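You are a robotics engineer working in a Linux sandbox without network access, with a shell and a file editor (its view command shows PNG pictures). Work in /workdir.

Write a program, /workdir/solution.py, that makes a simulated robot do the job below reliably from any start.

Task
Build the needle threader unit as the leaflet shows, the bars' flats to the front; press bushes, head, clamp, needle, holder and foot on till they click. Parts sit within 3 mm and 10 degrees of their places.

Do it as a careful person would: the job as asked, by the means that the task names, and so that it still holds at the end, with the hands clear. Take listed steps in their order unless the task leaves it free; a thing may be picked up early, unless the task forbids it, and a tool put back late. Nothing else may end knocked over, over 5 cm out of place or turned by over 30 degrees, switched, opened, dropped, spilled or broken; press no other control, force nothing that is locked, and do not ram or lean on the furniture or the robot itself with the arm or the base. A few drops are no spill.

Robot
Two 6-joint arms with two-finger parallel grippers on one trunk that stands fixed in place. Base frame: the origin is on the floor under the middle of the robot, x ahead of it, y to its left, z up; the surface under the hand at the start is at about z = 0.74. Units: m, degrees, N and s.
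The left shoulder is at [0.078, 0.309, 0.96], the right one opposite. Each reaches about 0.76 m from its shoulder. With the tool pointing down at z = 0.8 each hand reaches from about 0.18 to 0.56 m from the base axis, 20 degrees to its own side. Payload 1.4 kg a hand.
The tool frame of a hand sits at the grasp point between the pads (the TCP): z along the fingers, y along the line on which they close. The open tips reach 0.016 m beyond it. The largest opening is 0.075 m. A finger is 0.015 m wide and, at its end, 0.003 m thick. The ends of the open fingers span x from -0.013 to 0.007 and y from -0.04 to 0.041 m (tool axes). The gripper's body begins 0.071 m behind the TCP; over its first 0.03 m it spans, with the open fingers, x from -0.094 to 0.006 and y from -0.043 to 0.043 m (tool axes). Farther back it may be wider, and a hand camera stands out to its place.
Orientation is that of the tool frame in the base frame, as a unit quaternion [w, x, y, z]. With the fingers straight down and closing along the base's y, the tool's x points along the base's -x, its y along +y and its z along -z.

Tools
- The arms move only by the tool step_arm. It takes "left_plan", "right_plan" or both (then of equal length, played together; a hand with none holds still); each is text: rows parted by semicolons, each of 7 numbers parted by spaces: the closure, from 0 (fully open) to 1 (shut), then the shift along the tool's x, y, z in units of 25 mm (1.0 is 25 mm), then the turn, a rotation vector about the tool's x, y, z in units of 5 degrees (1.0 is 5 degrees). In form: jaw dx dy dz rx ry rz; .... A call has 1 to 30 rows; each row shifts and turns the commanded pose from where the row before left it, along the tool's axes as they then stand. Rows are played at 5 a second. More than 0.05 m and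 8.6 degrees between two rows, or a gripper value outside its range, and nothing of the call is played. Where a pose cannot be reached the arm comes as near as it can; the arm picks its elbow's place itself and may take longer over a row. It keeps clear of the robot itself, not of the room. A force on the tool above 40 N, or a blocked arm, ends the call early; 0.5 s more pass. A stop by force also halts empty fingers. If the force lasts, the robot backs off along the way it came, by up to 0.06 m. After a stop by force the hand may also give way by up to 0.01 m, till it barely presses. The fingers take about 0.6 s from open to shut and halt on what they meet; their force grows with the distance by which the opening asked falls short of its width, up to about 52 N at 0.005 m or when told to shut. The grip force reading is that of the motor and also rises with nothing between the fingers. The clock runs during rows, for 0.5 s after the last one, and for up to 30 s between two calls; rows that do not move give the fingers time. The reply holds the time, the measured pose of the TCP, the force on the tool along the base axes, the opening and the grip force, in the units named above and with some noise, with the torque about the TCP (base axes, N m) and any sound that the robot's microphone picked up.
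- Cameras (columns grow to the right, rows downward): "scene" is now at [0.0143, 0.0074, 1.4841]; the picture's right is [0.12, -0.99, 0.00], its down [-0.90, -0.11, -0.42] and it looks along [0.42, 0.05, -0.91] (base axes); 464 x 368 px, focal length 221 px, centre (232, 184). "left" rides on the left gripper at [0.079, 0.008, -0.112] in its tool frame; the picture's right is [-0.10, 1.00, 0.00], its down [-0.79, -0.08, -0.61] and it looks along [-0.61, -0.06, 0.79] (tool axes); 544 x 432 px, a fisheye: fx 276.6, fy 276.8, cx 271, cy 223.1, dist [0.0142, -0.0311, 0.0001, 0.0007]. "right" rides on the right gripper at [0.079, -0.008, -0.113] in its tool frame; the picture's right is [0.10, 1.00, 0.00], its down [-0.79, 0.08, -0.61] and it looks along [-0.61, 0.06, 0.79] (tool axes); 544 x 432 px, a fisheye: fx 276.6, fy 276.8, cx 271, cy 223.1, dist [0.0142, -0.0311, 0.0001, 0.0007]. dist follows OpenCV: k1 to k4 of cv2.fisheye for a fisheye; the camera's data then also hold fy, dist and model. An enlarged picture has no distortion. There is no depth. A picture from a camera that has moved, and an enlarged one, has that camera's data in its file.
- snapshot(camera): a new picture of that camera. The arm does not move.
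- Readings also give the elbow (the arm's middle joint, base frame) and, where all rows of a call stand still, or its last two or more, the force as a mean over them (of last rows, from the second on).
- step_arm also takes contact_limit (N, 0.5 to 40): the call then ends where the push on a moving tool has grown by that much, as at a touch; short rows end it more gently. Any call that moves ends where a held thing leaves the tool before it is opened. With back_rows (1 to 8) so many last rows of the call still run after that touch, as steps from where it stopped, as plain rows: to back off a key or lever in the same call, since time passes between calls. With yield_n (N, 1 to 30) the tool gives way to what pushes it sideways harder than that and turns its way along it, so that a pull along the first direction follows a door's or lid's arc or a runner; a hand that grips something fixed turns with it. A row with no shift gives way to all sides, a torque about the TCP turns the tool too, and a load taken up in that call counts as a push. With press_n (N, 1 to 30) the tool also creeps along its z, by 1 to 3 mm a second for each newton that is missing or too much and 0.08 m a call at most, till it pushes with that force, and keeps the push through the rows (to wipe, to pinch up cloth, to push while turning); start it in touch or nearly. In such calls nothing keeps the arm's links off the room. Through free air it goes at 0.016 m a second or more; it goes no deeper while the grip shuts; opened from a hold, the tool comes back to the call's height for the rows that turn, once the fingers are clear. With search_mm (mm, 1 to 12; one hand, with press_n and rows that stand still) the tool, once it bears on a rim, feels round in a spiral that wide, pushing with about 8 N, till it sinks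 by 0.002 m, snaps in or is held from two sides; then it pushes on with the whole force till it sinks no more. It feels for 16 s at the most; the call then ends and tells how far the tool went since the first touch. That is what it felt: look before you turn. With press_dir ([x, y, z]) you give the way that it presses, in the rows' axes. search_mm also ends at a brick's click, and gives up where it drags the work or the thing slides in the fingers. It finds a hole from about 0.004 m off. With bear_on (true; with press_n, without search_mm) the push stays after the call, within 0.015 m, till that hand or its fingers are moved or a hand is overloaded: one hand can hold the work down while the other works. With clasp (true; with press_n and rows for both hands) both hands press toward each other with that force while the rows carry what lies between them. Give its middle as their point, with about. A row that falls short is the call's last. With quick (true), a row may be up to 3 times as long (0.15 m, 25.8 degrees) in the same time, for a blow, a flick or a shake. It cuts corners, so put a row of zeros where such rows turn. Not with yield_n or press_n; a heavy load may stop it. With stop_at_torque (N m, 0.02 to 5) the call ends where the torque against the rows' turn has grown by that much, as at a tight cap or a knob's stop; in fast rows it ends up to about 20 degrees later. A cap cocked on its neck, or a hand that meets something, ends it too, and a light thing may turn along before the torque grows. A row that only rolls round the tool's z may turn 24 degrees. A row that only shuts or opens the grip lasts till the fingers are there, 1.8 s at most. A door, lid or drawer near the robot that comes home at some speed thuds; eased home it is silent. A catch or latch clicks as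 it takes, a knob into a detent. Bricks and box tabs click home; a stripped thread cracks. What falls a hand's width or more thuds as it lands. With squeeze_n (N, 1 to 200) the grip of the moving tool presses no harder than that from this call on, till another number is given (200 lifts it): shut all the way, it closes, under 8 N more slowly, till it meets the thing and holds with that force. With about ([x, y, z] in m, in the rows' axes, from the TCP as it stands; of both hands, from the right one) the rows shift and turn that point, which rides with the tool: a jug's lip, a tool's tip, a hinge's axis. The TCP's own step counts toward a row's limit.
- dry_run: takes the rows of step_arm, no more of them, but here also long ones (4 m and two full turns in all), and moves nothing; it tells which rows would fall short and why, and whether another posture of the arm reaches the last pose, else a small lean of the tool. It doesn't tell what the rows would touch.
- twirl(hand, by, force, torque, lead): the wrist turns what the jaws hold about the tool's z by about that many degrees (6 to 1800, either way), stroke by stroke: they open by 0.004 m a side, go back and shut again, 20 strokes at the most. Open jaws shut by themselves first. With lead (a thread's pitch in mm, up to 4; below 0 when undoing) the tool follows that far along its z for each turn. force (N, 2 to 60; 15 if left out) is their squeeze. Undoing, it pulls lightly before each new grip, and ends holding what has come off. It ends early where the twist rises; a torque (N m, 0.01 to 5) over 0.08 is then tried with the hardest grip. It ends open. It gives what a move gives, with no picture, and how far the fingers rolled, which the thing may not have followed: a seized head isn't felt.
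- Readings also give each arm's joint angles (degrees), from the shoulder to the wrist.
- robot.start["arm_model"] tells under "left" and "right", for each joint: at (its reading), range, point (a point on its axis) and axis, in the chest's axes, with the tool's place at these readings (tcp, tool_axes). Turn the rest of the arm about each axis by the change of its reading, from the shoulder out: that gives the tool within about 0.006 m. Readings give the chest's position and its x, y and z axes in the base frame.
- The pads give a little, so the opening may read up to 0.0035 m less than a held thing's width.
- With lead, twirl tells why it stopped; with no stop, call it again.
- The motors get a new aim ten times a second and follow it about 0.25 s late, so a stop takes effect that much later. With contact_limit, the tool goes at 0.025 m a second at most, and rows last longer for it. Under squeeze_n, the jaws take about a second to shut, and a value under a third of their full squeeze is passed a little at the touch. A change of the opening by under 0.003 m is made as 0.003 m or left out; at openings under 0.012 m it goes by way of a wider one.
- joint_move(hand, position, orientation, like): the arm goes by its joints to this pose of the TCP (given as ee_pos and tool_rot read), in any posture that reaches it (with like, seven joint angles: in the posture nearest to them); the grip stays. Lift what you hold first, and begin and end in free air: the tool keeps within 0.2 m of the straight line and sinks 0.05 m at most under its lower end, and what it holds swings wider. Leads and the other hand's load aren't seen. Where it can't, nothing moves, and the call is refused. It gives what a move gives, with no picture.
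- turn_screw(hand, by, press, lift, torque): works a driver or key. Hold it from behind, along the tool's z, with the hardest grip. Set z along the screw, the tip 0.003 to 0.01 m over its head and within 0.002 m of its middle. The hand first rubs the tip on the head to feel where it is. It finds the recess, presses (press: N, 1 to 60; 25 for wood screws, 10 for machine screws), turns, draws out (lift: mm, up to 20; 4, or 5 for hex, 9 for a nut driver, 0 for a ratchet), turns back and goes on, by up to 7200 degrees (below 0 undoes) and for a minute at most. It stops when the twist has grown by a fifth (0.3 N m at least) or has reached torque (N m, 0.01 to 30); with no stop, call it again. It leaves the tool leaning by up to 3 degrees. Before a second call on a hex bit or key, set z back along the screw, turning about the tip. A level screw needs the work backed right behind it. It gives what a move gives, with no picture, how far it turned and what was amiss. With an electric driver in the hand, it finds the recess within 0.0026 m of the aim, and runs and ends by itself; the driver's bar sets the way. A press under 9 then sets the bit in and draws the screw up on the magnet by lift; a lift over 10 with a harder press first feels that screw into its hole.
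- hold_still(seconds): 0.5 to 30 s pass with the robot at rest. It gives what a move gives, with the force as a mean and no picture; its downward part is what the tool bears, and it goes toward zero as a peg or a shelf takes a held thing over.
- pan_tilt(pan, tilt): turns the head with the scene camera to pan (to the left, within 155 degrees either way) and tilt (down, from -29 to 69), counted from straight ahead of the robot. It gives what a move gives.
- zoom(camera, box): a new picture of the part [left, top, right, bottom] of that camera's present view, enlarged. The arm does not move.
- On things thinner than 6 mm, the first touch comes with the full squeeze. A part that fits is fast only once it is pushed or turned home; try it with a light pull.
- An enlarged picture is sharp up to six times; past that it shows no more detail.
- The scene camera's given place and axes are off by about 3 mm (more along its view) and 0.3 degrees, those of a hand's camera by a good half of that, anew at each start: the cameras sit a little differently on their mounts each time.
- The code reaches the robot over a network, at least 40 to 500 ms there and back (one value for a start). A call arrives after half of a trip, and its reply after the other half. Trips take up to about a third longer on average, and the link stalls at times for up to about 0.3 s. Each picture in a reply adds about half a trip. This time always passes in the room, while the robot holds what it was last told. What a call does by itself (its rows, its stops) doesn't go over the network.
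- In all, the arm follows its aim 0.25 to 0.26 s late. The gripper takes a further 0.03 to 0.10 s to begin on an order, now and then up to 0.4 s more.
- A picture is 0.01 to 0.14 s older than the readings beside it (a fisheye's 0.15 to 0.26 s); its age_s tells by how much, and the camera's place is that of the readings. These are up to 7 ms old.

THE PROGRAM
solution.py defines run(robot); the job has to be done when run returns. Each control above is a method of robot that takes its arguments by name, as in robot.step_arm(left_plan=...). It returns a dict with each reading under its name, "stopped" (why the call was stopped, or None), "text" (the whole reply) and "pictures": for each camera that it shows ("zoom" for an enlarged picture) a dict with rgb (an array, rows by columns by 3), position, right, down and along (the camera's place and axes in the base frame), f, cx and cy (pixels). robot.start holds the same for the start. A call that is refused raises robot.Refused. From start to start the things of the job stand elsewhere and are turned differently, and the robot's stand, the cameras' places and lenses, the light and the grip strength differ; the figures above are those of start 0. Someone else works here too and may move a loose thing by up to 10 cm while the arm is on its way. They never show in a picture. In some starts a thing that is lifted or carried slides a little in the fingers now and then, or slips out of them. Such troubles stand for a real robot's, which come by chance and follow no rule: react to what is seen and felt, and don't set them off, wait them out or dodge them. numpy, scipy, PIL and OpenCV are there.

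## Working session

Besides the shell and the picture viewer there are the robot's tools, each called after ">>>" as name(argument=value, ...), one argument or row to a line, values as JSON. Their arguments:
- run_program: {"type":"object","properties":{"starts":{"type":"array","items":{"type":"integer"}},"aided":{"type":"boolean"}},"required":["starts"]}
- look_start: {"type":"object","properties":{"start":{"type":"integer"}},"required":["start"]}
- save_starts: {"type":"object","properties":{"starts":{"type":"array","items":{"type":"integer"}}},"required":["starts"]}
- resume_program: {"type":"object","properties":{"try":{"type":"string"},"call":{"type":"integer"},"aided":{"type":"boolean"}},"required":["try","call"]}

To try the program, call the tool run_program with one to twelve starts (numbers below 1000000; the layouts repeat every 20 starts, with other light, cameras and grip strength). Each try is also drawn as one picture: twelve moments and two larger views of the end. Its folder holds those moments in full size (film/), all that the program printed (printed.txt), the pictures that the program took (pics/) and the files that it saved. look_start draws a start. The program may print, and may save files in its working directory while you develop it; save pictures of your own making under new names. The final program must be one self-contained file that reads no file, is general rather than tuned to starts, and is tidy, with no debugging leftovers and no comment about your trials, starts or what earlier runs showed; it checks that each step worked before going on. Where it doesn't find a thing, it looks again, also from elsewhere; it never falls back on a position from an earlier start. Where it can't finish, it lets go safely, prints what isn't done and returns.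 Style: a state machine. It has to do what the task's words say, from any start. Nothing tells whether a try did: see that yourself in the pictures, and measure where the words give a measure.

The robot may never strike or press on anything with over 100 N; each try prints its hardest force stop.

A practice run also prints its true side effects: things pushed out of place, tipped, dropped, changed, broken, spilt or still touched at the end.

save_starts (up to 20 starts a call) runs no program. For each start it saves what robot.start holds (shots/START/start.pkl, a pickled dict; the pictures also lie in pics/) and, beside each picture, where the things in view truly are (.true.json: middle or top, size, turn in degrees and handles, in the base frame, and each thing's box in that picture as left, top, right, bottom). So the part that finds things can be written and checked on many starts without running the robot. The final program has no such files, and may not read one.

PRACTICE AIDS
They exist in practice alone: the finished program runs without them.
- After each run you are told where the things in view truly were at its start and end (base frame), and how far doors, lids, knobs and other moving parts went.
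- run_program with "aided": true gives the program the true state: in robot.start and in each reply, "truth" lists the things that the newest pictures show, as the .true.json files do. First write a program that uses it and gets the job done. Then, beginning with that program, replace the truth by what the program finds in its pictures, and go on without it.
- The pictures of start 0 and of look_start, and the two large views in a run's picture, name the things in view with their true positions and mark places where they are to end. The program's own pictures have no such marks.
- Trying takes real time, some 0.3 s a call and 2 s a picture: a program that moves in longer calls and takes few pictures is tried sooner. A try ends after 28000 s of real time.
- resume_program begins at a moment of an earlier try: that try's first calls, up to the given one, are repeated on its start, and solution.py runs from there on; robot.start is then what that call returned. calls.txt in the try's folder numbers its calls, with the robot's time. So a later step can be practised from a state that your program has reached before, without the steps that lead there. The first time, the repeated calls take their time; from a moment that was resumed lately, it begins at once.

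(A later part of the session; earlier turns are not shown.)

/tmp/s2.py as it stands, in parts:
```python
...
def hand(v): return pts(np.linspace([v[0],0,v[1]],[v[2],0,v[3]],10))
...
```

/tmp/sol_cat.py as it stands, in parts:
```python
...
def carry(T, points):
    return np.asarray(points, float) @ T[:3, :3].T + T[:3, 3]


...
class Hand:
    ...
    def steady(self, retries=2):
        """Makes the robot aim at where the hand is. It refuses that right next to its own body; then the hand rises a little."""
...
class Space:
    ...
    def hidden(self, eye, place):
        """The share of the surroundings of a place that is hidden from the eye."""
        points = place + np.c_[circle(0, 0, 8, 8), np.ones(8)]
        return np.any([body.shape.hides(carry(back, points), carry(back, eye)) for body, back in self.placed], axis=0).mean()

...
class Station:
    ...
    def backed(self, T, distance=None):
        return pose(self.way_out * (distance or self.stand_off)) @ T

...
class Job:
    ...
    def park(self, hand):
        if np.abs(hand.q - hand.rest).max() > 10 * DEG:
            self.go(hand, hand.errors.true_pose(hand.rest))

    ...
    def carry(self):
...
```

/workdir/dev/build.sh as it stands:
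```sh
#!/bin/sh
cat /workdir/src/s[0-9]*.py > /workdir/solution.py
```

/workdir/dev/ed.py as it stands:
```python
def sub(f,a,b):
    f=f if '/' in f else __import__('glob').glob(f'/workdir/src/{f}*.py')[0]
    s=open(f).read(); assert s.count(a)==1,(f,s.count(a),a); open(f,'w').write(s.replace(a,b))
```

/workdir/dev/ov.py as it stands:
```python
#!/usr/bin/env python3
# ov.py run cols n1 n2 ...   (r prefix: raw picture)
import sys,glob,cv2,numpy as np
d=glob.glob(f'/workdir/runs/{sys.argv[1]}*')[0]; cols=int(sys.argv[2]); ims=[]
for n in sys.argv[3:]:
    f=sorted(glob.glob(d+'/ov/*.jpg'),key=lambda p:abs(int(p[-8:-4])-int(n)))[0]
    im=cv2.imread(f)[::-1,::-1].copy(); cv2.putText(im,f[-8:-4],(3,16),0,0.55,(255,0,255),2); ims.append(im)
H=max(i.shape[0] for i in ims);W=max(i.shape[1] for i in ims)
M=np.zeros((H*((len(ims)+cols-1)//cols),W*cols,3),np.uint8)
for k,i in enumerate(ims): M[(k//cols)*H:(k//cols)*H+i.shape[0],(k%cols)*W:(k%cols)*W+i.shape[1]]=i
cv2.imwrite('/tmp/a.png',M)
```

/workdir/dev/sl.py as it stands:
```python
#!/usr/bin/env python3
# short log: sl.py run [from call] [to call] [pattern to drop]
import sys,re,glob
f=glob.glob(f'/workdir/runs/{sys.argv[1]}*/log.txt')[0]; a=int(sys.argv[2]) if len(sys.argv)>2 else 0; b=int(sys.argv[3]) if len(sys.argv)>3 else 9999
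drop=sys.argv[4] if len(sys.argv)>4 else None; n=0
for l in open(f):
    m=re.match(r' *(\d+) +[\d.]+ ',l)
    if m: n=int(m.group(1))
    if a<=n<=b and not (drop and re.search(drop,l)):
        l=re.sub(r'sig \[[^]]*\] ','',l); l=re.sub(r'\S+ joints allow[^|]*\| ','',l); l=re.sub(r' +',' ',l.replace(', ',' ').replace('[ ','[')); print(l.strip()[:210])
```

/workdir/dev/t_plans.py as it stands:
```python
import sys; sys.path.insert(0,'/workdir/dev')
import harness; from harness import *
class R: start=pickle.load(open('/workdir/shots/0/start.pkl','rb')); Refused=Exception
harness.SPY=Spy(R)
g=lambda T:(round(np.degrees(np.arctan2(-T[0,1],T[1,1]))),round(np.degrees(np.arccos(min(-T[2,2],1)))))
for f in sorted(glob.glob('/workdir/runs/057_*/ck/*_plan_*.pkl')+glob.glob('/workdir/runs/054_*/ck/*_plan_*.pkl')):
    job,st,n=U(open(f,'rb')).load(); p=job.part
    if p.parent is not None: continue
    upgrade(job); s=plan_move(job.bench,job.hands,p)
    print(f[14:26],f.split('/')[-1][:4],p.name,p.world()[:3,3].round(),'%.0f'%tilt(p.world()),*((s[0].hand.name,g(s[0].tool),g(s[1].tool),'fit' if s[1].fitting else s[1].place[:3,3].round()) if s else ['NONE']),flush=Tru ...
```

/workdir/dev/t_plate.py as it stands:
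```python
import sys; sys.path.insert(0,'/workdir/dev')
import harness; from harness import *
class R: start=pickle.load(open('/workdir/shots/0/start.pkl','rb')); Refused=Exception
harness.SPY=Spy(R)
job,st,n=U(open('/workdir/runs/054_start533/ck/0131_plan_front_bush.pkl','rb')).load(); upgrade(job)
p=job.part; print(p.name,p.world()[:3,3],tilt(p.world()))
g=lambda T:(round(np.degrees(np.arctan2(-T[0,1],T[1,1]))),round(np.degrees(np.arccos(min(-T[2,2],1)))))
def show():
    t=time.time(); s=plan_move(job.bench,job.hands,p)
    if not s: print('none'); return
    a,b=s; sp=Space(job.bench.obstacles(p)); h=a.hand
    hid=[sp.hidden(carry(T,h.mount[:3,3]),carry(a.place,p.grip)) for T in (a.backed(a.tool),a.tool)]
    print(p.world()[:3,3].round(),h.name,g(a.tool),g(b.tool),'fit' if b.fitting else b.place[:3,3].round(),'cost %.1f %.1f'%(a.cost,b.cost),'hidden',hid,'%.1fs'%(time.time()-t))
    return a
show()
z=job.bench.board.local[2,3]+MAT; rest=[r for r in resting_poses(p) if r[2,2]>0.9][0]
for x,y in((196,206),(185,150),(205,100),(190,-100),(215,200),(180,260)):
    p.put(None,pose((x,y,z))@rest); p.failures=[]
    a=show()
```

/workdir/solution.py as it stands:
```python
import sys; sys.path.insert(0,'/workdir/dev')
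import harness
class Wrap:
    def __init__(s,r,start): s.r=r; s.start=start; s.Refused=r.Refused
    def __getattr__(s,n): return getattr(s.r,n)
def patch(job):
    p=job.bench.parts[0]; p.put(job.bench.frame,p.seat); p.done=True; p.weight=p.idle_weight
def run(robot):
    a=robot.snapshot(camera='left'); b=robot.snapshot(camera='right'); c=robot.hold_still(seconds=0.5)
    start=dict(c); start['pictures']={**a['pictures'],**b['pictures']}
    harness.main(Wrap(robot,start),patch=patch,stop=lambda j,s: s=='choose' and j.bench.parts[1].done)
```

```bash
cd /workdir; cp dev/v059.py solution.py; python3 dev/sl.py 060_start553 40 400 'nudge|true|alt|wiggle' | cut -c1-190
```

```text
40 385.8 fit Z all 0.59/1407 right [-0.2 -0.2 0.5 -0.0 0.1 -0.0]
41 389.2 slide 14 miss [-0.25 -0.07 -0.16 -0.04 -0.1 0.09] F [0.3 -0.1 0.2] gap 0.0
42 392.1 slide 10 miss [1.13 0.22 -3.65 0.08 -0.15 0.03] F [0.7 1.2 4. ] gap 0.0
44 393.9 fit Z all 0.53/1174 right [0.5 -0.7 -0.0 -0.1 -0.0 0.2]
45 397.3 slide 23 miss [-0.77 -0.34 1.31 -0.21 -0.12 0.12] F [-0.5 -0.6 -0.1] gap 0.0
# real 423
47 406.2 CHOOSE
# real 423
47 406.2 SEARCH front bush
# real 432
55 407.5 PLAN front bush
55 407.5 APPROACH front bush right (120 50) (15 50) at [198. 203. 755.]
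60 438.4 fit W all 0.63/751 right [0.6 5.1 -2.4 0.0 -0.1 -0.4]
60 438.4 IDENTIFY front bush
61 438.4 fit Z all 0.80/314 right [-0.0 0.1 0.2 0.1 0.2 -0.1]
62 438.4 fit Z all 0.84/412 part 0.81/130 right [0.0 0.1 -0.0 0.1 0.1 -0.1] front bus [-0.2 0.3 -0.1 0.1 -0.1 1.9]
# real 472
62 438.4 GRASP front bush
63 442.2 slide 25 miss [-1.78 -0.98 -1.57 -0.24 0.21 0.18] F [-1.2 -1.6 -0.3] gap 30.0
64 443.4 settle [-1.9 -1.1 -1.6 -0.2 0.2 0.2] 1 -> [-1.3 -0.5 -1. -0.2 0.1 0.1]
65 446.0 slide 15 miss [0.08 0.82 0.73 -0.09 0.1 -0.11] F [-1.6 -0.9 0.8] gap 30.0
67 448.3 settle [0.1 0.8 0.7 -0.1 0.1 -0.1] 2 -> [-0.2 0.9 0.6 0. -0.1 0.2]
68 448.3 fit Z all 0.75/337 part 0.71/147 right [1.1 -1.0 -0.5 0.1 0.1 0.1] front bus [0.1 -0.1 0.0 -0.0 -0.2 0.4]
71 452.2 settle [-2. 1.5 1.2 -0.1 0.1 0.7] 3 -> [0.8 -0. -0.1 -0.3 -0.5 0.4]
72 452.2 fit Z all 0.78/341 part 0.74/152 right [0.4 -0.4 -0.3 0.1 0.0 0.0] front bus [0.1 -0.3 0.0 -0.0 -0.4 -2.1]
72 452.2 settle [-0.3 0.2 -0. -0.4 -0.4 -1.6] 0 -> [-0.3 0.2 -0. -0.4 -0.4 -1.6]
74 454.6 fit Z all 0.79/327 part 0.70/142 right [-0.2 0.3 0.1 -0.0 -0.0 -0.0] front bus [0.1 0.0 0.1 -0.0 -0.4 1.1]
74 454.6 LIFT front bush gap 14.7 off [-151.93 113.45 -86.94] tilt [-0.45 0.04] yaw 1.3 hold [-0.08 0.29 0.1 -0.5 -0.85 -0.51]
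75 457.7 slide 21 miss [-0.49 -0.87 -2.32 -0.17 -0.04 0.09] F [0.2 1.5 -0.6] gap 14.7
# real 490
75 457.7 CARRY front bush gap 14.7 off [-151.44 114.41 -63.46] tilt [-0.41 -0.13] yaw 1.2
76 463.0 !! step_arm stopped in row 14 (right hand): the held thing left the tool; the commanded pose is now the measured one heard: thud | stopped in row 14 (right hand): the held thing lef
78 464.8 TROUBLE stopped in row 14 (right hand): the held thing left the tool; the commanded pose is now the measured one
# real 497
78 464.8 RECOVER front bush
# real 497
79 465.9 SEARCH front bush
# real 512
89 477.6 PLAN front bush
89 477.6 APPROACH front bush left (-48 0) (-15 0) at [203. 205. 755.]
93 497.8 fit W all 0.66/1409 left [-0.9 0.7 2.0 -0.6 0.1 -0.2]
93 497.8 MOVED front bush [3.7 67.5 -0.6] yaw 51/0 tilt 0/0 [205. 276. 761.]
93 497.8 IDENTIFY front bush
94 497.8 fit Z all 0.73/456 left [0.0 -0.1 0.4 -0.1 -0.0 -0.1]
94 497.8 MISS_PART front bush
# real 537
94 497.8 SEARCH front bush
# real 550
103 505.2 PLAN front bush
103 505.2 APPROACH front bush left (-48 4) (-15 4) at [207. 273. 755.]
107 524.6 fit W all 0.66/1114 left [-0.9 -1.8 -0.7 0.4 -0.2 0.1]
107 524.6 IDENTIFY front bush
108 524.6 fit Z all 0.58/647 left [0.6 -0.1 -0.2 0.2 -0.2 0.0]
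109 524.6 fit Z all 0.57/832 part 0.77/151 left [0.3 -0.0 -0.3 0.1 -0.1 0.1] front bus [0.1 -0.1 -0.4 0.2 -0.3 4.2]
# real 573
109 524.6 GRASP front bush
110 528.4 slide 23 miss [-0.46 -1.05 -0.04 -0.06 -0.17 -0.12] F [1.1 -0.1 -0.7] gap 30.0
110 528.4 settle [-0.4 -1.1 -0. -0.1 -0.2 -0.1] 0 -> [-0.4 -1.1 -0. -0.1 -0.2 -0.1]
111 531.0 slide 14 miss [1.03 -0.05 0.22 -0.13 -0.35 -0.08] F [-1.2 -1. 4. ] gap 29.9
112 532.2 settle [1.1 -0.1 0.2 -0.1 -0.3 -0.1] 1 -> [1. 0.2 0.2 -0.2 -0.3 0.8]
113 532.2 fit Z all 0.68/407 part 0.82/18 left [-0.0 0.4 -1.1 0.1 -0.0 -0.2] front bus [0.0 -0.2 0.0 0.4 0.1 -0.4]
121 541.9 settle [1.2 0.7 -1. -0.2 -0.4 0.4] 8 -> [0.4 0. -0.7 -0.4 -0.4 -1.7]
122 541.9 fit Z all 0.69/307 part 0.00/0 left [0.2 -0.2 -0.3 -0.0 0.1 0.0] front bus [0.0 0.0 0.0 0.0 0.0 -0.0]
122 541.9 TROUBLE the front bush is not between the fingers
# real 615
122 541.9 RECOVER front bush
125 547.6 slide 35 miss [-1.95 0.75 -0.8 0.19 0.19 0.16] F [1.6 1.4 -1.8] gap 30.0
# real 626
125 547.6 PLAN front bush
125 547.6 APPROACH front bush left (52 0) (-15 0) at [208. 272. 755.]
130 561.1 fit W all 0.61/702 left [-0.2 -0.5 0.4 0.2 -0.1 -0.5]
130 561.1 IDENTIFY front bush
131 561.1 fit Z all 0.79/361 left [0.0 -0.1 -0.3 -0.0 0.1 0.2]
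132 561.1 fit Z all 0.77/566 part 0.74/149 left [0.0 0.1 -0.3 -0.0 0.1 0.2] front bus [-0.0 -0.0 -0.1 0.2 0.4 1.7]
# real 649
132 561.1 GRASP front bush
140 575.0 TROUBLE it found no way there; nothing moved
# real 656
140 575.0 RECOVER front bush
# real 657
141 576.1 PLAN front bush
141 576.1 APPROACH front bush left (61 0) (-15 0) at [207. 273. 755.]
146 586.9 TROUBLE it found no way there; nothing moved
# real 671
146 586.9 RECOVER front bush
# real 672
147 588.1 PLAN front bush
147 588.1 APPROACH front bush left (-51 4) (-15 4) at [207. 273. 755.]
152 599.0 TROUBLE it found no way there; nothing moved
# real 686
152 599.0 RECOVER front bush
# real 687
153 600.1 PLAN front bush
153 600.1 APPROACH front bush left (53 0) (-15 0) at [207. 273. 755.]
158 611.8 TROUBLE it found no way there; nothing moved
# real 703
158 611.8 RECOVER front bush
# real 703
159 613.0 PLAN front bush
159 613.0 APPROACH front bush left (61 0) (-15 0) at [207. 273. 755.]
164 624.3 TROUBLE it found no way there; nothing moved
# real 719
164 624.3 RECOVER front bush
# real 719
165 625.5 PLAN front bush
165 625.5 APPROACH front bush left (-51 4) (-15 4) at [207. 273. 755.]
170 637.3 TROUBLE it found no way there; nothing moved
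# real 736
170 637.3 RECOVER front bush
# real 737
171 638.4 PLAN front bush
171 638.4 APPROACH front bush right (93 40) (15 40) at [207. 273. 755.]
177 669.5 fit W all 0.56/855 right [1.0 1.2 1.2 -0.2 0.0 -0.2]
177 669.5 IDENTIFY front bush
178 669.5 fit Z all 0.60/459 right [-0.1 0.1 1.1 0.2 -0.0 -0.2]
179 669.5 fit Z all 0.66/637 part 0.74/113 right [0.0 0.2 0.1 0.1 -0.0 -0.0] front bus [0.1 0.1 -0.2 -0.3 -0.3 0.4]
# real 770
179 669.5 GRASP front bush
180 674.9 slide 63 miss [0.03 -1.86 0.39 -0.14 0.19 0.14] F [0.6 1.3 0.6] gap 30.0
180 674.9 settle [-0. -1.9 0.4 -0.1 0.2 0.1] 0 -> [-0. -1.9 0.4 -0.1 0.2 0.1]
181 677.5 slide 13 miss [-2.27 -1.32 -2.73 -0.5 0.25 0.24] F [-0.5 -1.1 -0.4] gap 30.0
185 682.2 settle [-2.4 -1.5 -2.8 -0.5 0.2 0.2] 4 -> [0.2 0.3 0.6 -0.6 -0.1 -0.6]
186 682.2 fit Z all 0.70/713 part 0.79/168 right [0.0 -1.0 -0.9 0.0 0.1 -0.0] front bus [-0.1 -0.1 0.2 0.1 -0.3 0.8]
187 683.8 settle [-1.4 0.8 0.2 -0.6 0. 0.2] 1 -> [-0.4 0.5 0.1 -0.5 -0.1 0.2]
188 683.8 fit Z all 0.68/700 part 0.75/155 right [0.1 -0.4 -0.0 -0.0 -0.0 0.0] front bus [-0.0 -0.1 0.0 0.1 -0.2 -1.6]
193 690.0 settle [-1.3 0.6 0.2 -0.6 0. -1.4] 5 -> [-0.5 0.4 -0.1 -0.6 -0.4 -1.6]
195 692.2 fit Z all 0.69/717 part 0.77/154 right [0.2 -0.8 -0.2 0.0 0.0 0.0] front bus [1.0 0.2 0.2 0.3 -0.3 -0.2]
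195 692.2 LIFT front bush gap 14.7 off [-142.42 182.77 -86.65] tilt [-0.3 -0.35] yaw 4.7 hold [0.15 0.63 0.2 -0.38 -0.52 -1.82]
196 695.4 slide 21 miss [0.09 -0.2 -0.97 -0.27 -0.08 0.05] F [0.1 -0.1 -0.5] gap 14.7
# real 811
196 695.4 CARRY front bush gap 14.7 off [-142.55 183.1 -65.08] tilt [-0.22 -0.62] yaw 4.7
199 706.6 fit W all 0.57/2408 part 0.46/96 right [-0.9 -0.5 -0.1 -0.3 0.1 0.2] front bus [0.1 0.0 -0.0 -0.3 -0.0 -0.1]
200 706.6 fit Z all 0.52/1243 part 0.72/185 right [0.1 -0.2 0.4 -0.0 0.1 0.0] front bus [0.0 0.0 -0.1 -0.2 -0.0 -0.1]
# real 829
200 706.6 ALIGN front bush gap 14.7 off [-2.86 -2.1 19.95] tilt [0.78 0.22] yaw -72.8 hold [0.16 0.65 0.14 -0.54 -0.54 -1.92]
201 709.8 slide 7 miss [-0.95 1.29 0.25 0.21 -0.2 0.32] F [0.5 1.5 2. ] gap 14.7
205 714.5 settle [-1. 1.3 -0.7 0.2 -0.2 0.3] 4 -> [-0.2 0.2 -0.4 -0.4 -0.5 0.9]
206 714.5 fit Z all 0.53/1239 part 0.77/187 right [0.2 0.3 -0.2 -0.0 0.0 -0.0] front bus [-0.0 0.1 -0.1 -0.2 -0.1 0.2]
210 719.7 settle [0.5 -0.3 -0.3 -0.3 -0.5 0.5] 4 -> [-0.1 0.5 -0.1 -0.2 -0.6 0.3]
210 719.7 ENGAGE front bush gap 14.7 off [0.59 0.38 13.48] tilt [0.61 -0.17] yaw -73.3
211 721.1 push depth 7.5 xy [-0.3 -0.4] tilt [0.9 0.4] M [-0.05 0.06 0.01] F [-0.6 -0.1 1.9]
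212 722.5 push depth 7.6 xy [-0.2 -0.4] tilt [0.9 0.4] M [-0.09 0.04 0. ] F [0. -0.4 1.3]
213 723.9 push depth 7.5 xy [-0.7 -0.1] tilt [0.9 0.5] M [-0.03 0.02 0.01] F [-0.9 -2.1 2.3]
214 727.0 INSERT front bush gap 14.7 off [-0.6 -0.11 2.82] tilt [1.1 0.77] yaw -73.3
215 729.0 slide 4 miss [0.06 0.14 -2.68 -0.36 -0.32 -0.03] F [0.9 1.4 1.9] gap 14.7
216 730.8 slide 3 miss [0.72 -0.23 -2.61 -0.29 -0.24 -0.12] F [0.3 0.2 3.3] gap 14.7
# real 863
216 730.8 PRESS front bush gap 14.7 off [-0.84 0.39 1.59] tilt [0.25 -0.29] yaw -72.9
217 732.6 push depth 1.4 xy [-0.9 -0.9] tilt [0.2 0.2] M [0.05 -0.07 0.01] F [-0.3 0.8 12.4]
218 734.4 push depth 1.2 xy [-0.6 -1.3] tilt [0.2 0.2] M [0.03 -0.07 0.04] F [-0.9 -0.7 14.2]
220 736.2 push depth 1.2 xy [-0.5 -0.3] tilt [0.2 -0.2] M [-0.01 0.02 0.02] F [-1. 0. 3.8]
221 737.4 push depth 1.5 xy [-0.6 0. ] tilt [0.2 -0.2] M [0.02 0.02 0.02] F [-0.7 -0.5 1.2]
222 737.4 fit Z all 0.52/1172 part 0.79/145 right [-0.3 -0.7 0.1 0.0 0.0 0.0] front bus [-0.1 0.3 -0.2 -0.3 0.2 -0.6]
222 737.4 RELEASE front bush gap 14.7 off [-0.18 0. 1.38] tilt [0.24 -0.45] yaw -73.6
224 742.4 slide 35 miss [-0.32 -1.92 -1.23 -0.42 0.15 0.19] F [1.3 1. 0.5] gap 29.7
224 742.4 CHECK front bush
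225 742.4 fit Z all 0.54/1245 part 0.72/141 right [0.6 0.2 0.1 0.0 0.0 -0.0] front bus [0.0 0.0 1.4 0.2 -0.0 -0.0]
# real 881
225 742.4 PLAN front bush
225 742.4 APPROACH front bush left (-30 20) (-30 20) at [350. 89. 843.]
232 765.2 fit W all 0.61/2666 part 0.66/78 left [0.6 0.2 0.3 -0.2 0.0 0.3]
233 765.2 fit Z all 0.61/1480 part 0.68/121 left [0.1 -0.2 0.3 -0.0 -0.0 -0.0]
# real 899
233 765.2 GRASP front bush
234 768.4 slide 16 miss [-1.04 -3.18 3.95 -0.89 -0.23 -0.67] F [-0.1 -0.1 0.3] gap 30.0
237 771.9 settle [-1. -3.5 4. -0.9 -0.2 -0.7] 3 -> [-1. -1.7 0.5 -0.3 0.1 -0.2]
238 774.5 slide 14 miss [-0.4 -2.09 1.99 -0.49 -0.26 -0.44] F [0.3 -0.6 0.4] gap 30.0
239 775.6 settle [-0.3 -2.2 2. -0.5 -0.3 -0.4] 1 -> [0.2 -0.5 0.7 -0.2 -0.1 -0.7]
240 775.6 fit Z all 0.75/1148 part 0.74/142 left [-0.2 0.6 0.1 -0.1 0.0 -0.1]
248 785.4 settle [-0.1 -0.4 0.6 -0.3 -0.1 -0.8] 8 -> [-0.1 -0.2 0.1 0.2 -0.4 -3. ]
250 787.6 fit Z all 0.72/1122 part 0.59/123 left [0.1 -0.6 0.1 0.1 -0.1 0.1] front bus [0.1 0.1 0.0 -0.0 0.2 0.5]
250 787.6 INSERT front bush gap 14.7 off [0.12 0.07 1.37] tilt [0.21 0.01] yaw 0.5
251 789.7 slide 2 miss [0.12 -0.13 -1.81 0.05 -0.15 -0.05] F [-0.5 -0.4 3.1] gap 14.7
252 791.5 slide 2 miss [0.23 0.01 -1.74 0.02 -0.13 -0.1 ] F [0.3 1.2 3.2] gap 14.7
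# real 929
252 791.5 PRESS front bush gap 14.7 off [-0.3 -0.02 0.74] tilt [0.13 0.02] yaw 0.1
253 792.9 push depth 0.7 xy [-0.4 0.3] tilt [0.1 -0.1] M [0.02 -0.04 0.01] F [1.4 -1. 11.4]
254 794.4 push depth 0.4 xy [-0.7 0.3] tilt [0.2 -0.1] M [-0.01 -0.17 0. ] F [-1.7 0.5 14.8]
255 796.7 push depth 0.4 xy [-0.1 1. ] tilt [0.2 -0.1] M [0.01 -0.18 0.04] F [-0.6 0.7 17.4]
256 797.9 push depth 0.5 xy [-0. 1.] tilt [0.2 0. ] M [0.01 -0.09 0.04] F [-0.6 0.5 3.8]
257 797.9 fit Z all 0.71/1099 part 0.73/154 left [-0.1 0.5 -0.0 -0.0 0.0 0.0] front bus [-0.0 -0.1 0.1 -1.0 0.3 0.2]
257 797.9 RELEASE front bush gap 14.7 off [-0.11 0.13 1.37] tilt [0.48 0.92] yaw 0.3
259 802.7 slide 35 miss [-1.12 -0.62 -1.55 -0.1 -0.15 -0. ] F [1. -1.2 -0.6] gap 29.7
259 802.7 CHECK front bush
260 802.7 fit Z all 0.61/1494 part 0.67/154 left [0.1 -0.9 0.0 0.0 0.1 -0.0] front bus [-0.0 0.1 1.3 -0.1 -0.0 -0.7]
# real 950
260 802.7 PLAN front bush
260 802.7 APPROACH front bush left (-15 20) (-15 20) at [350. 90. 843.]
264 810.2 fit W all 0.62/2637 part 0.64/79 left [-0.6 1.2 -0.3 0.1 -0.1 -0.0]
265 810.2 fit Z all 0.62/1377 part 0.70/122 left [0.2 -0.5 0.4 -0.1 -0.0 0.0]
# real 961
265 810.2 GRASP front bush
266 813.4 slide 21 miss [-0.71 -1.28 1.75 -0.41 -0.02 -0.06] F [0.7 -1. 1.1] gap 29.7
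267 814.6 settle [-0.7 -1.4 1.8 -0.4 -0. -0.1] 1 -> [0.2 0.5 -0. 0. 0. 0.2]
268 817.2 slide 14 miss [0. -0.13 0.49 0.04 0.05 -0.29] F [-1.4 -1.2 1.3] gap 29.7
268 817.2 settle [-0. -0.1 0.5 0. 0. -0.3] 0 -> [-0. -0.1 0.5 0. 0. -0.3]
269 817.2 fit Z all 0.67/1066 part 0.77/141 left [-0.0 -0.3 -0.1 0.1 0.0 0.0]
269 817.2 settle [-0.1 0.6 0.1 -0. 0. -0.1] 0 -> [-0.1 0.6 0.1 -0. 0. -0.1]
271 819.7 fit Z all 0.66/1004 part 0.76/120 left [-0.1 0.5 0.2 0.0 -0.0 -0.1] front bus [0.1 -0.0 -0.2 0.3 -0.1 0.2]
271 819.7 INSERT front bush gap 14.5 off [0.12 0.07 1.19] tilt [-0.07 -0.32] yaw 0.2
272 821.8 slide 2 miss [-0.44 -0.85 -1.75 -0.08 -0. -0.32] F [0.8 -0.3 2.6] gap 14.5
# real 976
272 821.8 PRESS front bush gap 14.5 off [0.44 0.9 0.74] tilt [0. -0.08] yaw 0.3
273 823.2 push depth 0.8 xy [0.7 1.3] tilt [-0.1 -0.2] M [-0.02 0.02 0.01] F [0.4 -1. 14.3]
274 824.8 push depth 0.5 xy [0.2 0.9] tilt [-0. -0.3] M [-0.02 -0.06 0.01] F [-1.9 0.3 17.3]
275 827.0 !! step_arm None heard: snap
275 827.0 push depth -0.5 xy [0.6 1.2] tilt [-0. -0.3] M [-0.19 -0.06 0.01] F [-1.3 0.9 14.4]
276 828.1 push depth -0.6 xy [-0. 0.4] tilt [0. -0.1] M [-0.08 -0.06 0.03] F [-2. 1.6 1.1]
276 828.1 RELEASE front bush gap 14.5 off [-0.04 0.39 -0.64] tilt [0.03 -0.13] yaw 0.2
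278 832.7 slide 35 miss [-0.37 0.61 -0.2 0.07 -0.08 0.16] F [-0.9 0.1 -1.4] gap 30.5
278 832.7 CHECK front bush
279 832.7 fit Z all 0.59/1206 part 0.65/153 left [0.1 0.1 0.1 -0.1 0.0 0.0] front bus [-0.1 0.1 0.2 0.1 -0.2 -0.1]
# real 994
279 832.7 stopped by harness
```

```bash
cd /workdir; awk '$1>=132 && $1<=148 && /^[0-9]/ {print; getline; print}' runs/060_start553/raw.txt | cut -c1-420; python3 dev/ov.py 060_start553 3 74 122 130 132 2>&1 | tail -1
```

```text
132 zoom {'camera': 'left', 'box': [195, 71, 355, 231]}
   
133 step_arm 0782 0.01515 -0.00770 0.00925 -0.28142; 0.60000 -0.00038 0.00788 0.01516 -0.00777 0.00927 -0.28141; 0.60000 -0.00058 0.00794 0.01518 -0.00785 0.00928 -0.28140'}
   left hand out of reach, approached as far as the arm can: row 11 (row 11: the arm would meet the robot's body; short by 0.006 m and 2.0 degrees) | left joints allow a turn about the tool's z of: [80.0, 0.0]
134 step_arm 0868 0.01558 -0.01163 0.00691 -0.28116; 0.60000 -0.00779 0.00857 0.01558 -0.01164 0.00684 -0.28115; 0.60000 -0.00800 0.00845 0.01558 -0.01165 0.00677 -0.28115'}
   left joints allow a turn about the tool's z of: [80.0, 0.0]
135 step_arm 0 0.00000 0.00000 0.00000 0.00000 0.00000; 0.60000 0.00000 0.00000 0.00000 0.00000 0.00000 0.00000; 0.60000 0.21224 -0.04499 -0.06010 -0.02168 0.35966 0.35595'}
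   left hand out of reach, approached as far as the arm can: row 5 (row 5: the arm would meet the robot's body; short by 0.006 m and 3.0 degrees) | left joints allow a turn about the tool's z of: [80.0, 0.0]
137 step_arm {'left_plan': '0.60000 -0.03703 0.00163 -0.79914 0.00000 0.00000 0.00000'}
   left hand out of reach, approached as far as the arm can: row 1 (row 1: the arm would meet the robot's body; short by 0.02 m and 0.0 degrees) | left joints allow a turn about the tool's z of: [80.0, 0.0]
139 step_arm {'left_plan': '0.60000 -0.03574 0.00151 -0.79920 0.00000 0.00000 0.00000'}
   left hand out of reach, approached as far as the arm can: row 1 (row 1: the arm would meet the robot's body; short by 0.02 m and 0.0 degrees) | left joints allow a turn about the tool's z of: [80.0, 0.0]
141 hold_still {'seconds': 0.5}
   
143 step_arm {'left_plan': '0.60000 -0.03617 0.00164 -0.79918 0.00000 0.00000 0.00000'}
   left hand out of reach, approached as far as the arm can: row 1 (row 1: the arm would meet the robot's body; short by 0.02 m and 0.0 degrees) | left joints allow a turn about the tool's z of: [80.0, 0.0]
145 step_arm {'left_plan': '0.60000 -0.03641 0.00284 -0.79917 0.00000 0.00000 0.00000'}
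   left hand out of reach, approached as far as the arm can: row 1 (row 1: the arm would meet the robot's body; short by 0.02 m and 0.0 degrees) | left joints allow a turn about the tool's z of: [80.0, 0.0]
147 hold_still {'seconds': 0.5}
   
```

View /tmp/a.png

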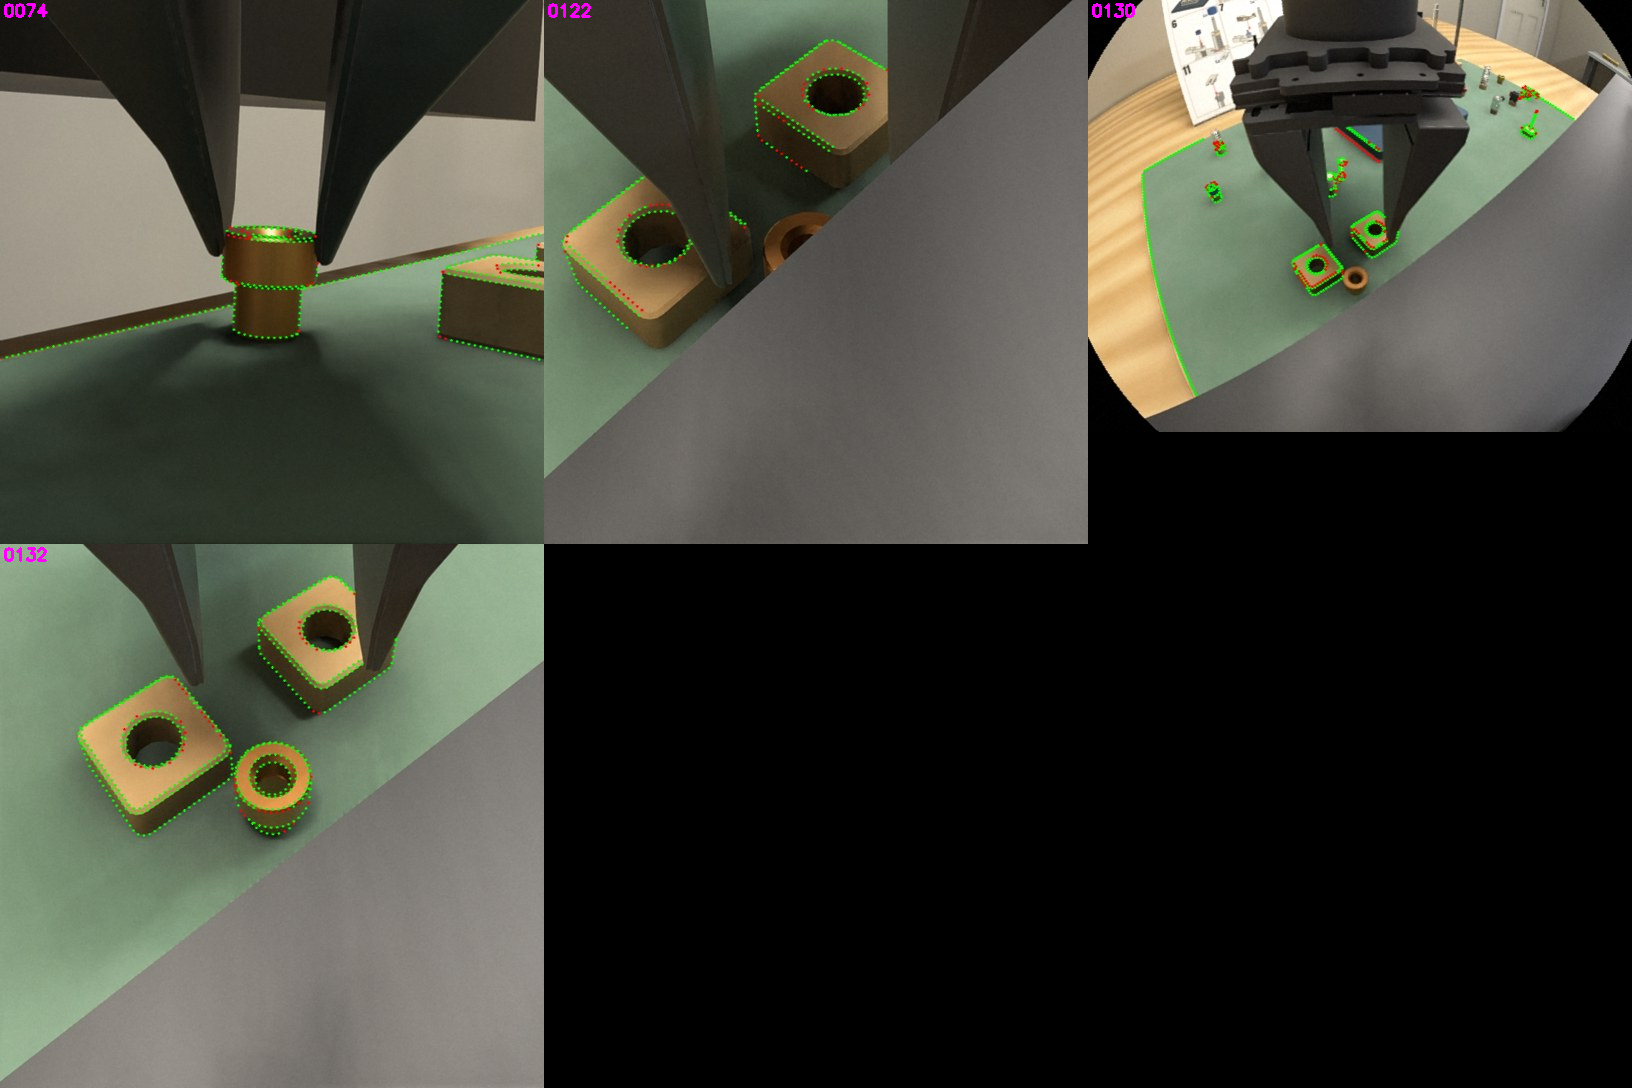

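```bash
cd /workdir/dev; PYTHONPATH=. python3 - <<'E'
from ed import sub
sub('s7','''if max(low, afar) < 0.7 else np.inf''','''if max(low, afar) < (0.7 if space.tight else 0.3) else np.inf''')
sub('s8','''    def spot(self, height=0.0):
''','''    def steady(self, hand):
        """Makes the hand's aim known; one that is pinned next to the robot's body is parked first."""
        try:
            hand.steady()
        except self.robot.Refused:
            self.park(hand)
            hand.steady()

    def spot(self, height=0.0):
''')
sub('s8','''        self.park(self.hands[hand is self.hands[0]])
        hand.steady()
''','''        self.park(self.hands[hand is self.hands[0]])
        self.steady(hand)
''')
E
cd /workdir; sed -i 's/for x,y in((196,206),/for x,y in((207,273),(203,205),(196,206),/' dev/t_plate.py; (timeout 200 python3 dev/t_plate.py > /tmp/plate.txt 2>&1 &); sleep 3; timeout 280 python3 dev/t_plans.py > /tmp/p_new.txt 2>&1; wc -l /tmp/p_new.txt; diff /tmp/p_old.txt /tmp/p_new.txt; cat /tmp/plate.txt
```

```text
79 /tmp/p_new.txt
27c27
< 054_start528 1145 needle [ 674. -139.  742.] 91 right (-9, 45) (-22, 20) [ 346. -148.  755.]
---
> 054_start528 1145 needle [ 674. -139.  742.] 91 NONE
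35c35
< 054_start528 1233 needle [674. 151. 742.] 91 left (-3, 45) (-122, 20) [346. 152. 755.]
---
> 054_start528 1233 needle [674. 151. 742.] 91 NONE
front bush [513.91 233.12 758.55] 179.6802898836387
[514. 233. 759.] left (-60, 38) (-92, 32) [252. 130. 768.] cost 2.5 1.6 hidden [np.float64(0.0), np.float64(0.0)] 1.5s
[207. 273. 755.] left (-48, 4) (-15, 4) fit cost 1.5 2.1 hidden [np.float64(0.0), np.float64(0.0)] 8.3s
[203. 205. 755.] left (-48, 0) (-15, 0) fit cost 1.1 2.6 hidden [np.float64(0.0), np.float64(0.0)] 10.1s
[196. 206. 755.] right (124, 50) (15, 50) fit cost 2.9 5.7 hidden [np.float64(0.0), np.float64(0.0)] 11.4s
[185. 150. 755.] right (144, 50) (15, 50) fit cost 6.2 5.7 hidden [np.float64(0.0), np.float64(0.0)] 12.9s
[205. 100. 755.] right (135, 40) (30, 40) fit cost 2.9 4.4 hidden [np.float64(0.0), np.float64(0.0)] 2.9s
[ 190. -100.  755.] left (-150, 45) (15, 45) fit cost 5.1 4.5 hidden [np.float64(0.0), np.float64(0.0)] 2.6s
[215. 200. 755.] left (-30, 0) (-15, 0) fit cost 1.1 2.6 hidden [np.float64(0.0), np.float64(0.0)] 2.0s
none
```

```bash
cd /workdir/dev; PYTHONPATH=. python3 - <<'E'
from ed import sub
sub('s7','''        afar = space.hidden(carry(self.backed(self.tool), eye), spot)
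        return 4 * (low + high + afar) if max(low, afar) < (0.7 if space.tight else 0.3) else np.inf
''','''        worst = max(space.hidden(carry(T, eye + [5, 0, 5]), spot) for T in (self.tool, self.backed(self.tool)))
        return 4 * (low + high + worst) if worst < (0.7 if space.tight else 0.3) else np.inf
''')
sub('s7','''A loose part has to be in sight, also from the stand-off."""''','''A loose part has to be well in sight, also from the stand-off."""''')
E
cd /workdir; (timeout 200 python3 dev/t_plate.py > /tmp/plate.txt 2>&1 &); sleep 3; timeout 280 python3 dev/t_plans.py > /tmp/p_new.txt 2>&1; wc -l /tmp/p_new.txt; diff /tmp/p_old.txt /tmp/p_new.txt; cat /tmp/plate.txt; diff -r /tmp/src_059 src
```

```text
79 /tmp/p_new.txt
26,27c26,27
< 054_start528 1129 needle [ 668. -225.  741.] 90 right (-3, 38) (-22, 20) [ 346. -148.  755.]
< 054_start528 1145 needle [ 674. -139.  742.] 91 right (-9, 45) (-22, 20) [ 346. -148.  755.]
---
> 054_start528 1129 needle [ 668. -225.  741.] 90 NONE
> 054_start528 1145 needle [ 674. -139.  742.] 91 NONE
32c32
< 054_start528 1193 needle [670. 115. 742.] 91 left (-9, 45) (31, 20) [346. 202. 755.]
---
> 054_start528 1193 needle [670. 115. 742.] 91 left (-9, 38) (31, 20) [346. 202. 755.]
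35c35
< 054_start528 1233 needle [674. 151. 742.] 91 left (-3, 45) (-122, 20) [346. 152. 755.]
---
> 054_start528 1233 needle [674. 151. 742.] 91 NONE
front bush [513.91 233.12 758.55] 179.6802898836387
[514. 233. 759.] left (-60, 38) (-92, 32) [252. 130. 768.] cost 2.5 1.6 hidden [np.float64(0.0), np.float64(0.0)] 1.6s
[207. 273. 755.] left (-52, 4) (-15, 4) fit cost 1.6 2.1 hidden [np.float64(0.0), np.float64(0.0)] 8.8s
[203. 205. 755.] left (-52, 0) (-15, 0) fit cost 1.2 2.6 hidden [np.float64(0.0), np.float64(0.0)] 10.5s
[196. 206. 755.] right (124, 50) (15, 50) fit cost 2.9 5.7 hidden [np.float64(0.0), np.float64(0.0)] 11.8s
[185. 150. 755.] right (144, 50) (15, 50) fit cost 6.2 5.7 hidden [np.float64(0.0), np.float64(0.0)] 13.4s
[205. 100. 755.] right (135, 40) (30, 40) fit cost 2.9 4.4 hidden [np.float64(0.0), np.float64(0.0)] 3.1s
[ 190. -100.  755.] left (-150, 45) (15, 45) fit cost 5.1 4.5 hidden [np.float64(0.0), np.float64(0.0)] 2.8s
[215. 200. 755.] left (-45, 0) (-15, 0) fit cost 1.1 2.6 hidden [np.float64(0.0), np.float64(0.0)] 2.2s
none
diff -r /tmp/src_059/s7_plan.py src/s7_plan.py
135a136,144
>     def view_cost(self, space):
>         """The cost of what hides the part from the camera. A loose part has to be well in sight, also from the stand-off."""
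>         eye, spot = self.hand.mount[:3, 3], carry(self.place, self.part.grip)
>         low, high = (space.hidden(carry(raised(self.tool, h), eye), spot + h * UP) for h in (0, self.rise))
>         if self.fitting or self.part.parent:
>             return 4 * (low + high)
>         worst = max(space.hidden(carry(T, eye + [5, 0, 5]), spot) for T in (self.tool, self.backed(self.tool)))
>         return 4 * (low + high + worst) if worst < (0.7 if space.tight else 0.3) else np.inf
> 
141,146c150,153
<         if any(space.room(hand, raised(self.tool, h), self.width, 2) < 0.6 + min(h / 10, 1) for h in heights):
<             self.cost = np.inf
<         else:
<             hidden = sum(space.hidden(carry(T, hand.mount[:3, 3]), carry(T @ inverse(self.grip), self.part.grip))
<                          for T in (raised(self.tool, self.rise), self.tool))
<             self.cost += self.find_way_out(space) + 4 * hidden
---
>         blocked = any(space.room(hand, raised(self.tool, h), self.width, 2) < 0.6 + min(h / 10, 1) for h in heights)
>         self.cost += np.inf if blocked else self.find_way_out(space)
>         if self.cost < np.inf:
>             self.cost += self.view_cost(space)
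212c219,220
<     spots = [spot for spot in carry(bench.board.local, grid) if space.clear(spot + 6 * UP, radius)]
---
>     in_sight = bench.plate.shape.bounds[1][0] + 55
>     spots = [spot for spot in carry(bench.board.local, grid) if spot[0] > in_sight and space.clear(spot + 6 * UP, radius)]
diff -r /tmp/src_059/s8_job.py src/s8_job.py
193a194,201
>     def steady(self, hand):
>         """Makes the hand's aim known; one that is pinned next to the robot's body is parked first."""
>         try:
>             hand.steady()
>         except self.robot.Refused:
>             self.park(hand)
>             hand.steady()
> 
286c294
<         """The part is not to be had where it was taken to be."""
---
>         """The part is not to be had where it was taken to be, or not from that side."""
287a296
>         self.part.failures += [self.pick.tool] if self.hand else []
295c304
<         hand.steady()
---
>         self.steady(hand)
309c318
<         if self.bench.match(part, view, middle, 14, self.hand.screens) < 1.5 * part.proof:
---
>         if self.bench.match(part, view, middle, 14, self.hand.screens + [self.bench.plate]) < 1.5 * part.proof:
```

```bash
cd /workdir; sh dev/build.sh; cp solution.py dev/v061.py; python3 -c "
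import importlib.util,sys
s=importlib.util.spec_from_file_location('s','/workdir/solution.py'); m=importlib.util.module_from_spec(s); s.loader.exec_module(m); print('ok',m.run)"; awk 'length>140' solution.py | wc -l; grep -nE "open\(|truth|pickle|/workdir" solution.py; wc -l solution.py
```

```text
ok <function run at 0x7f175e2a7420>
0
2028 solution.py
```

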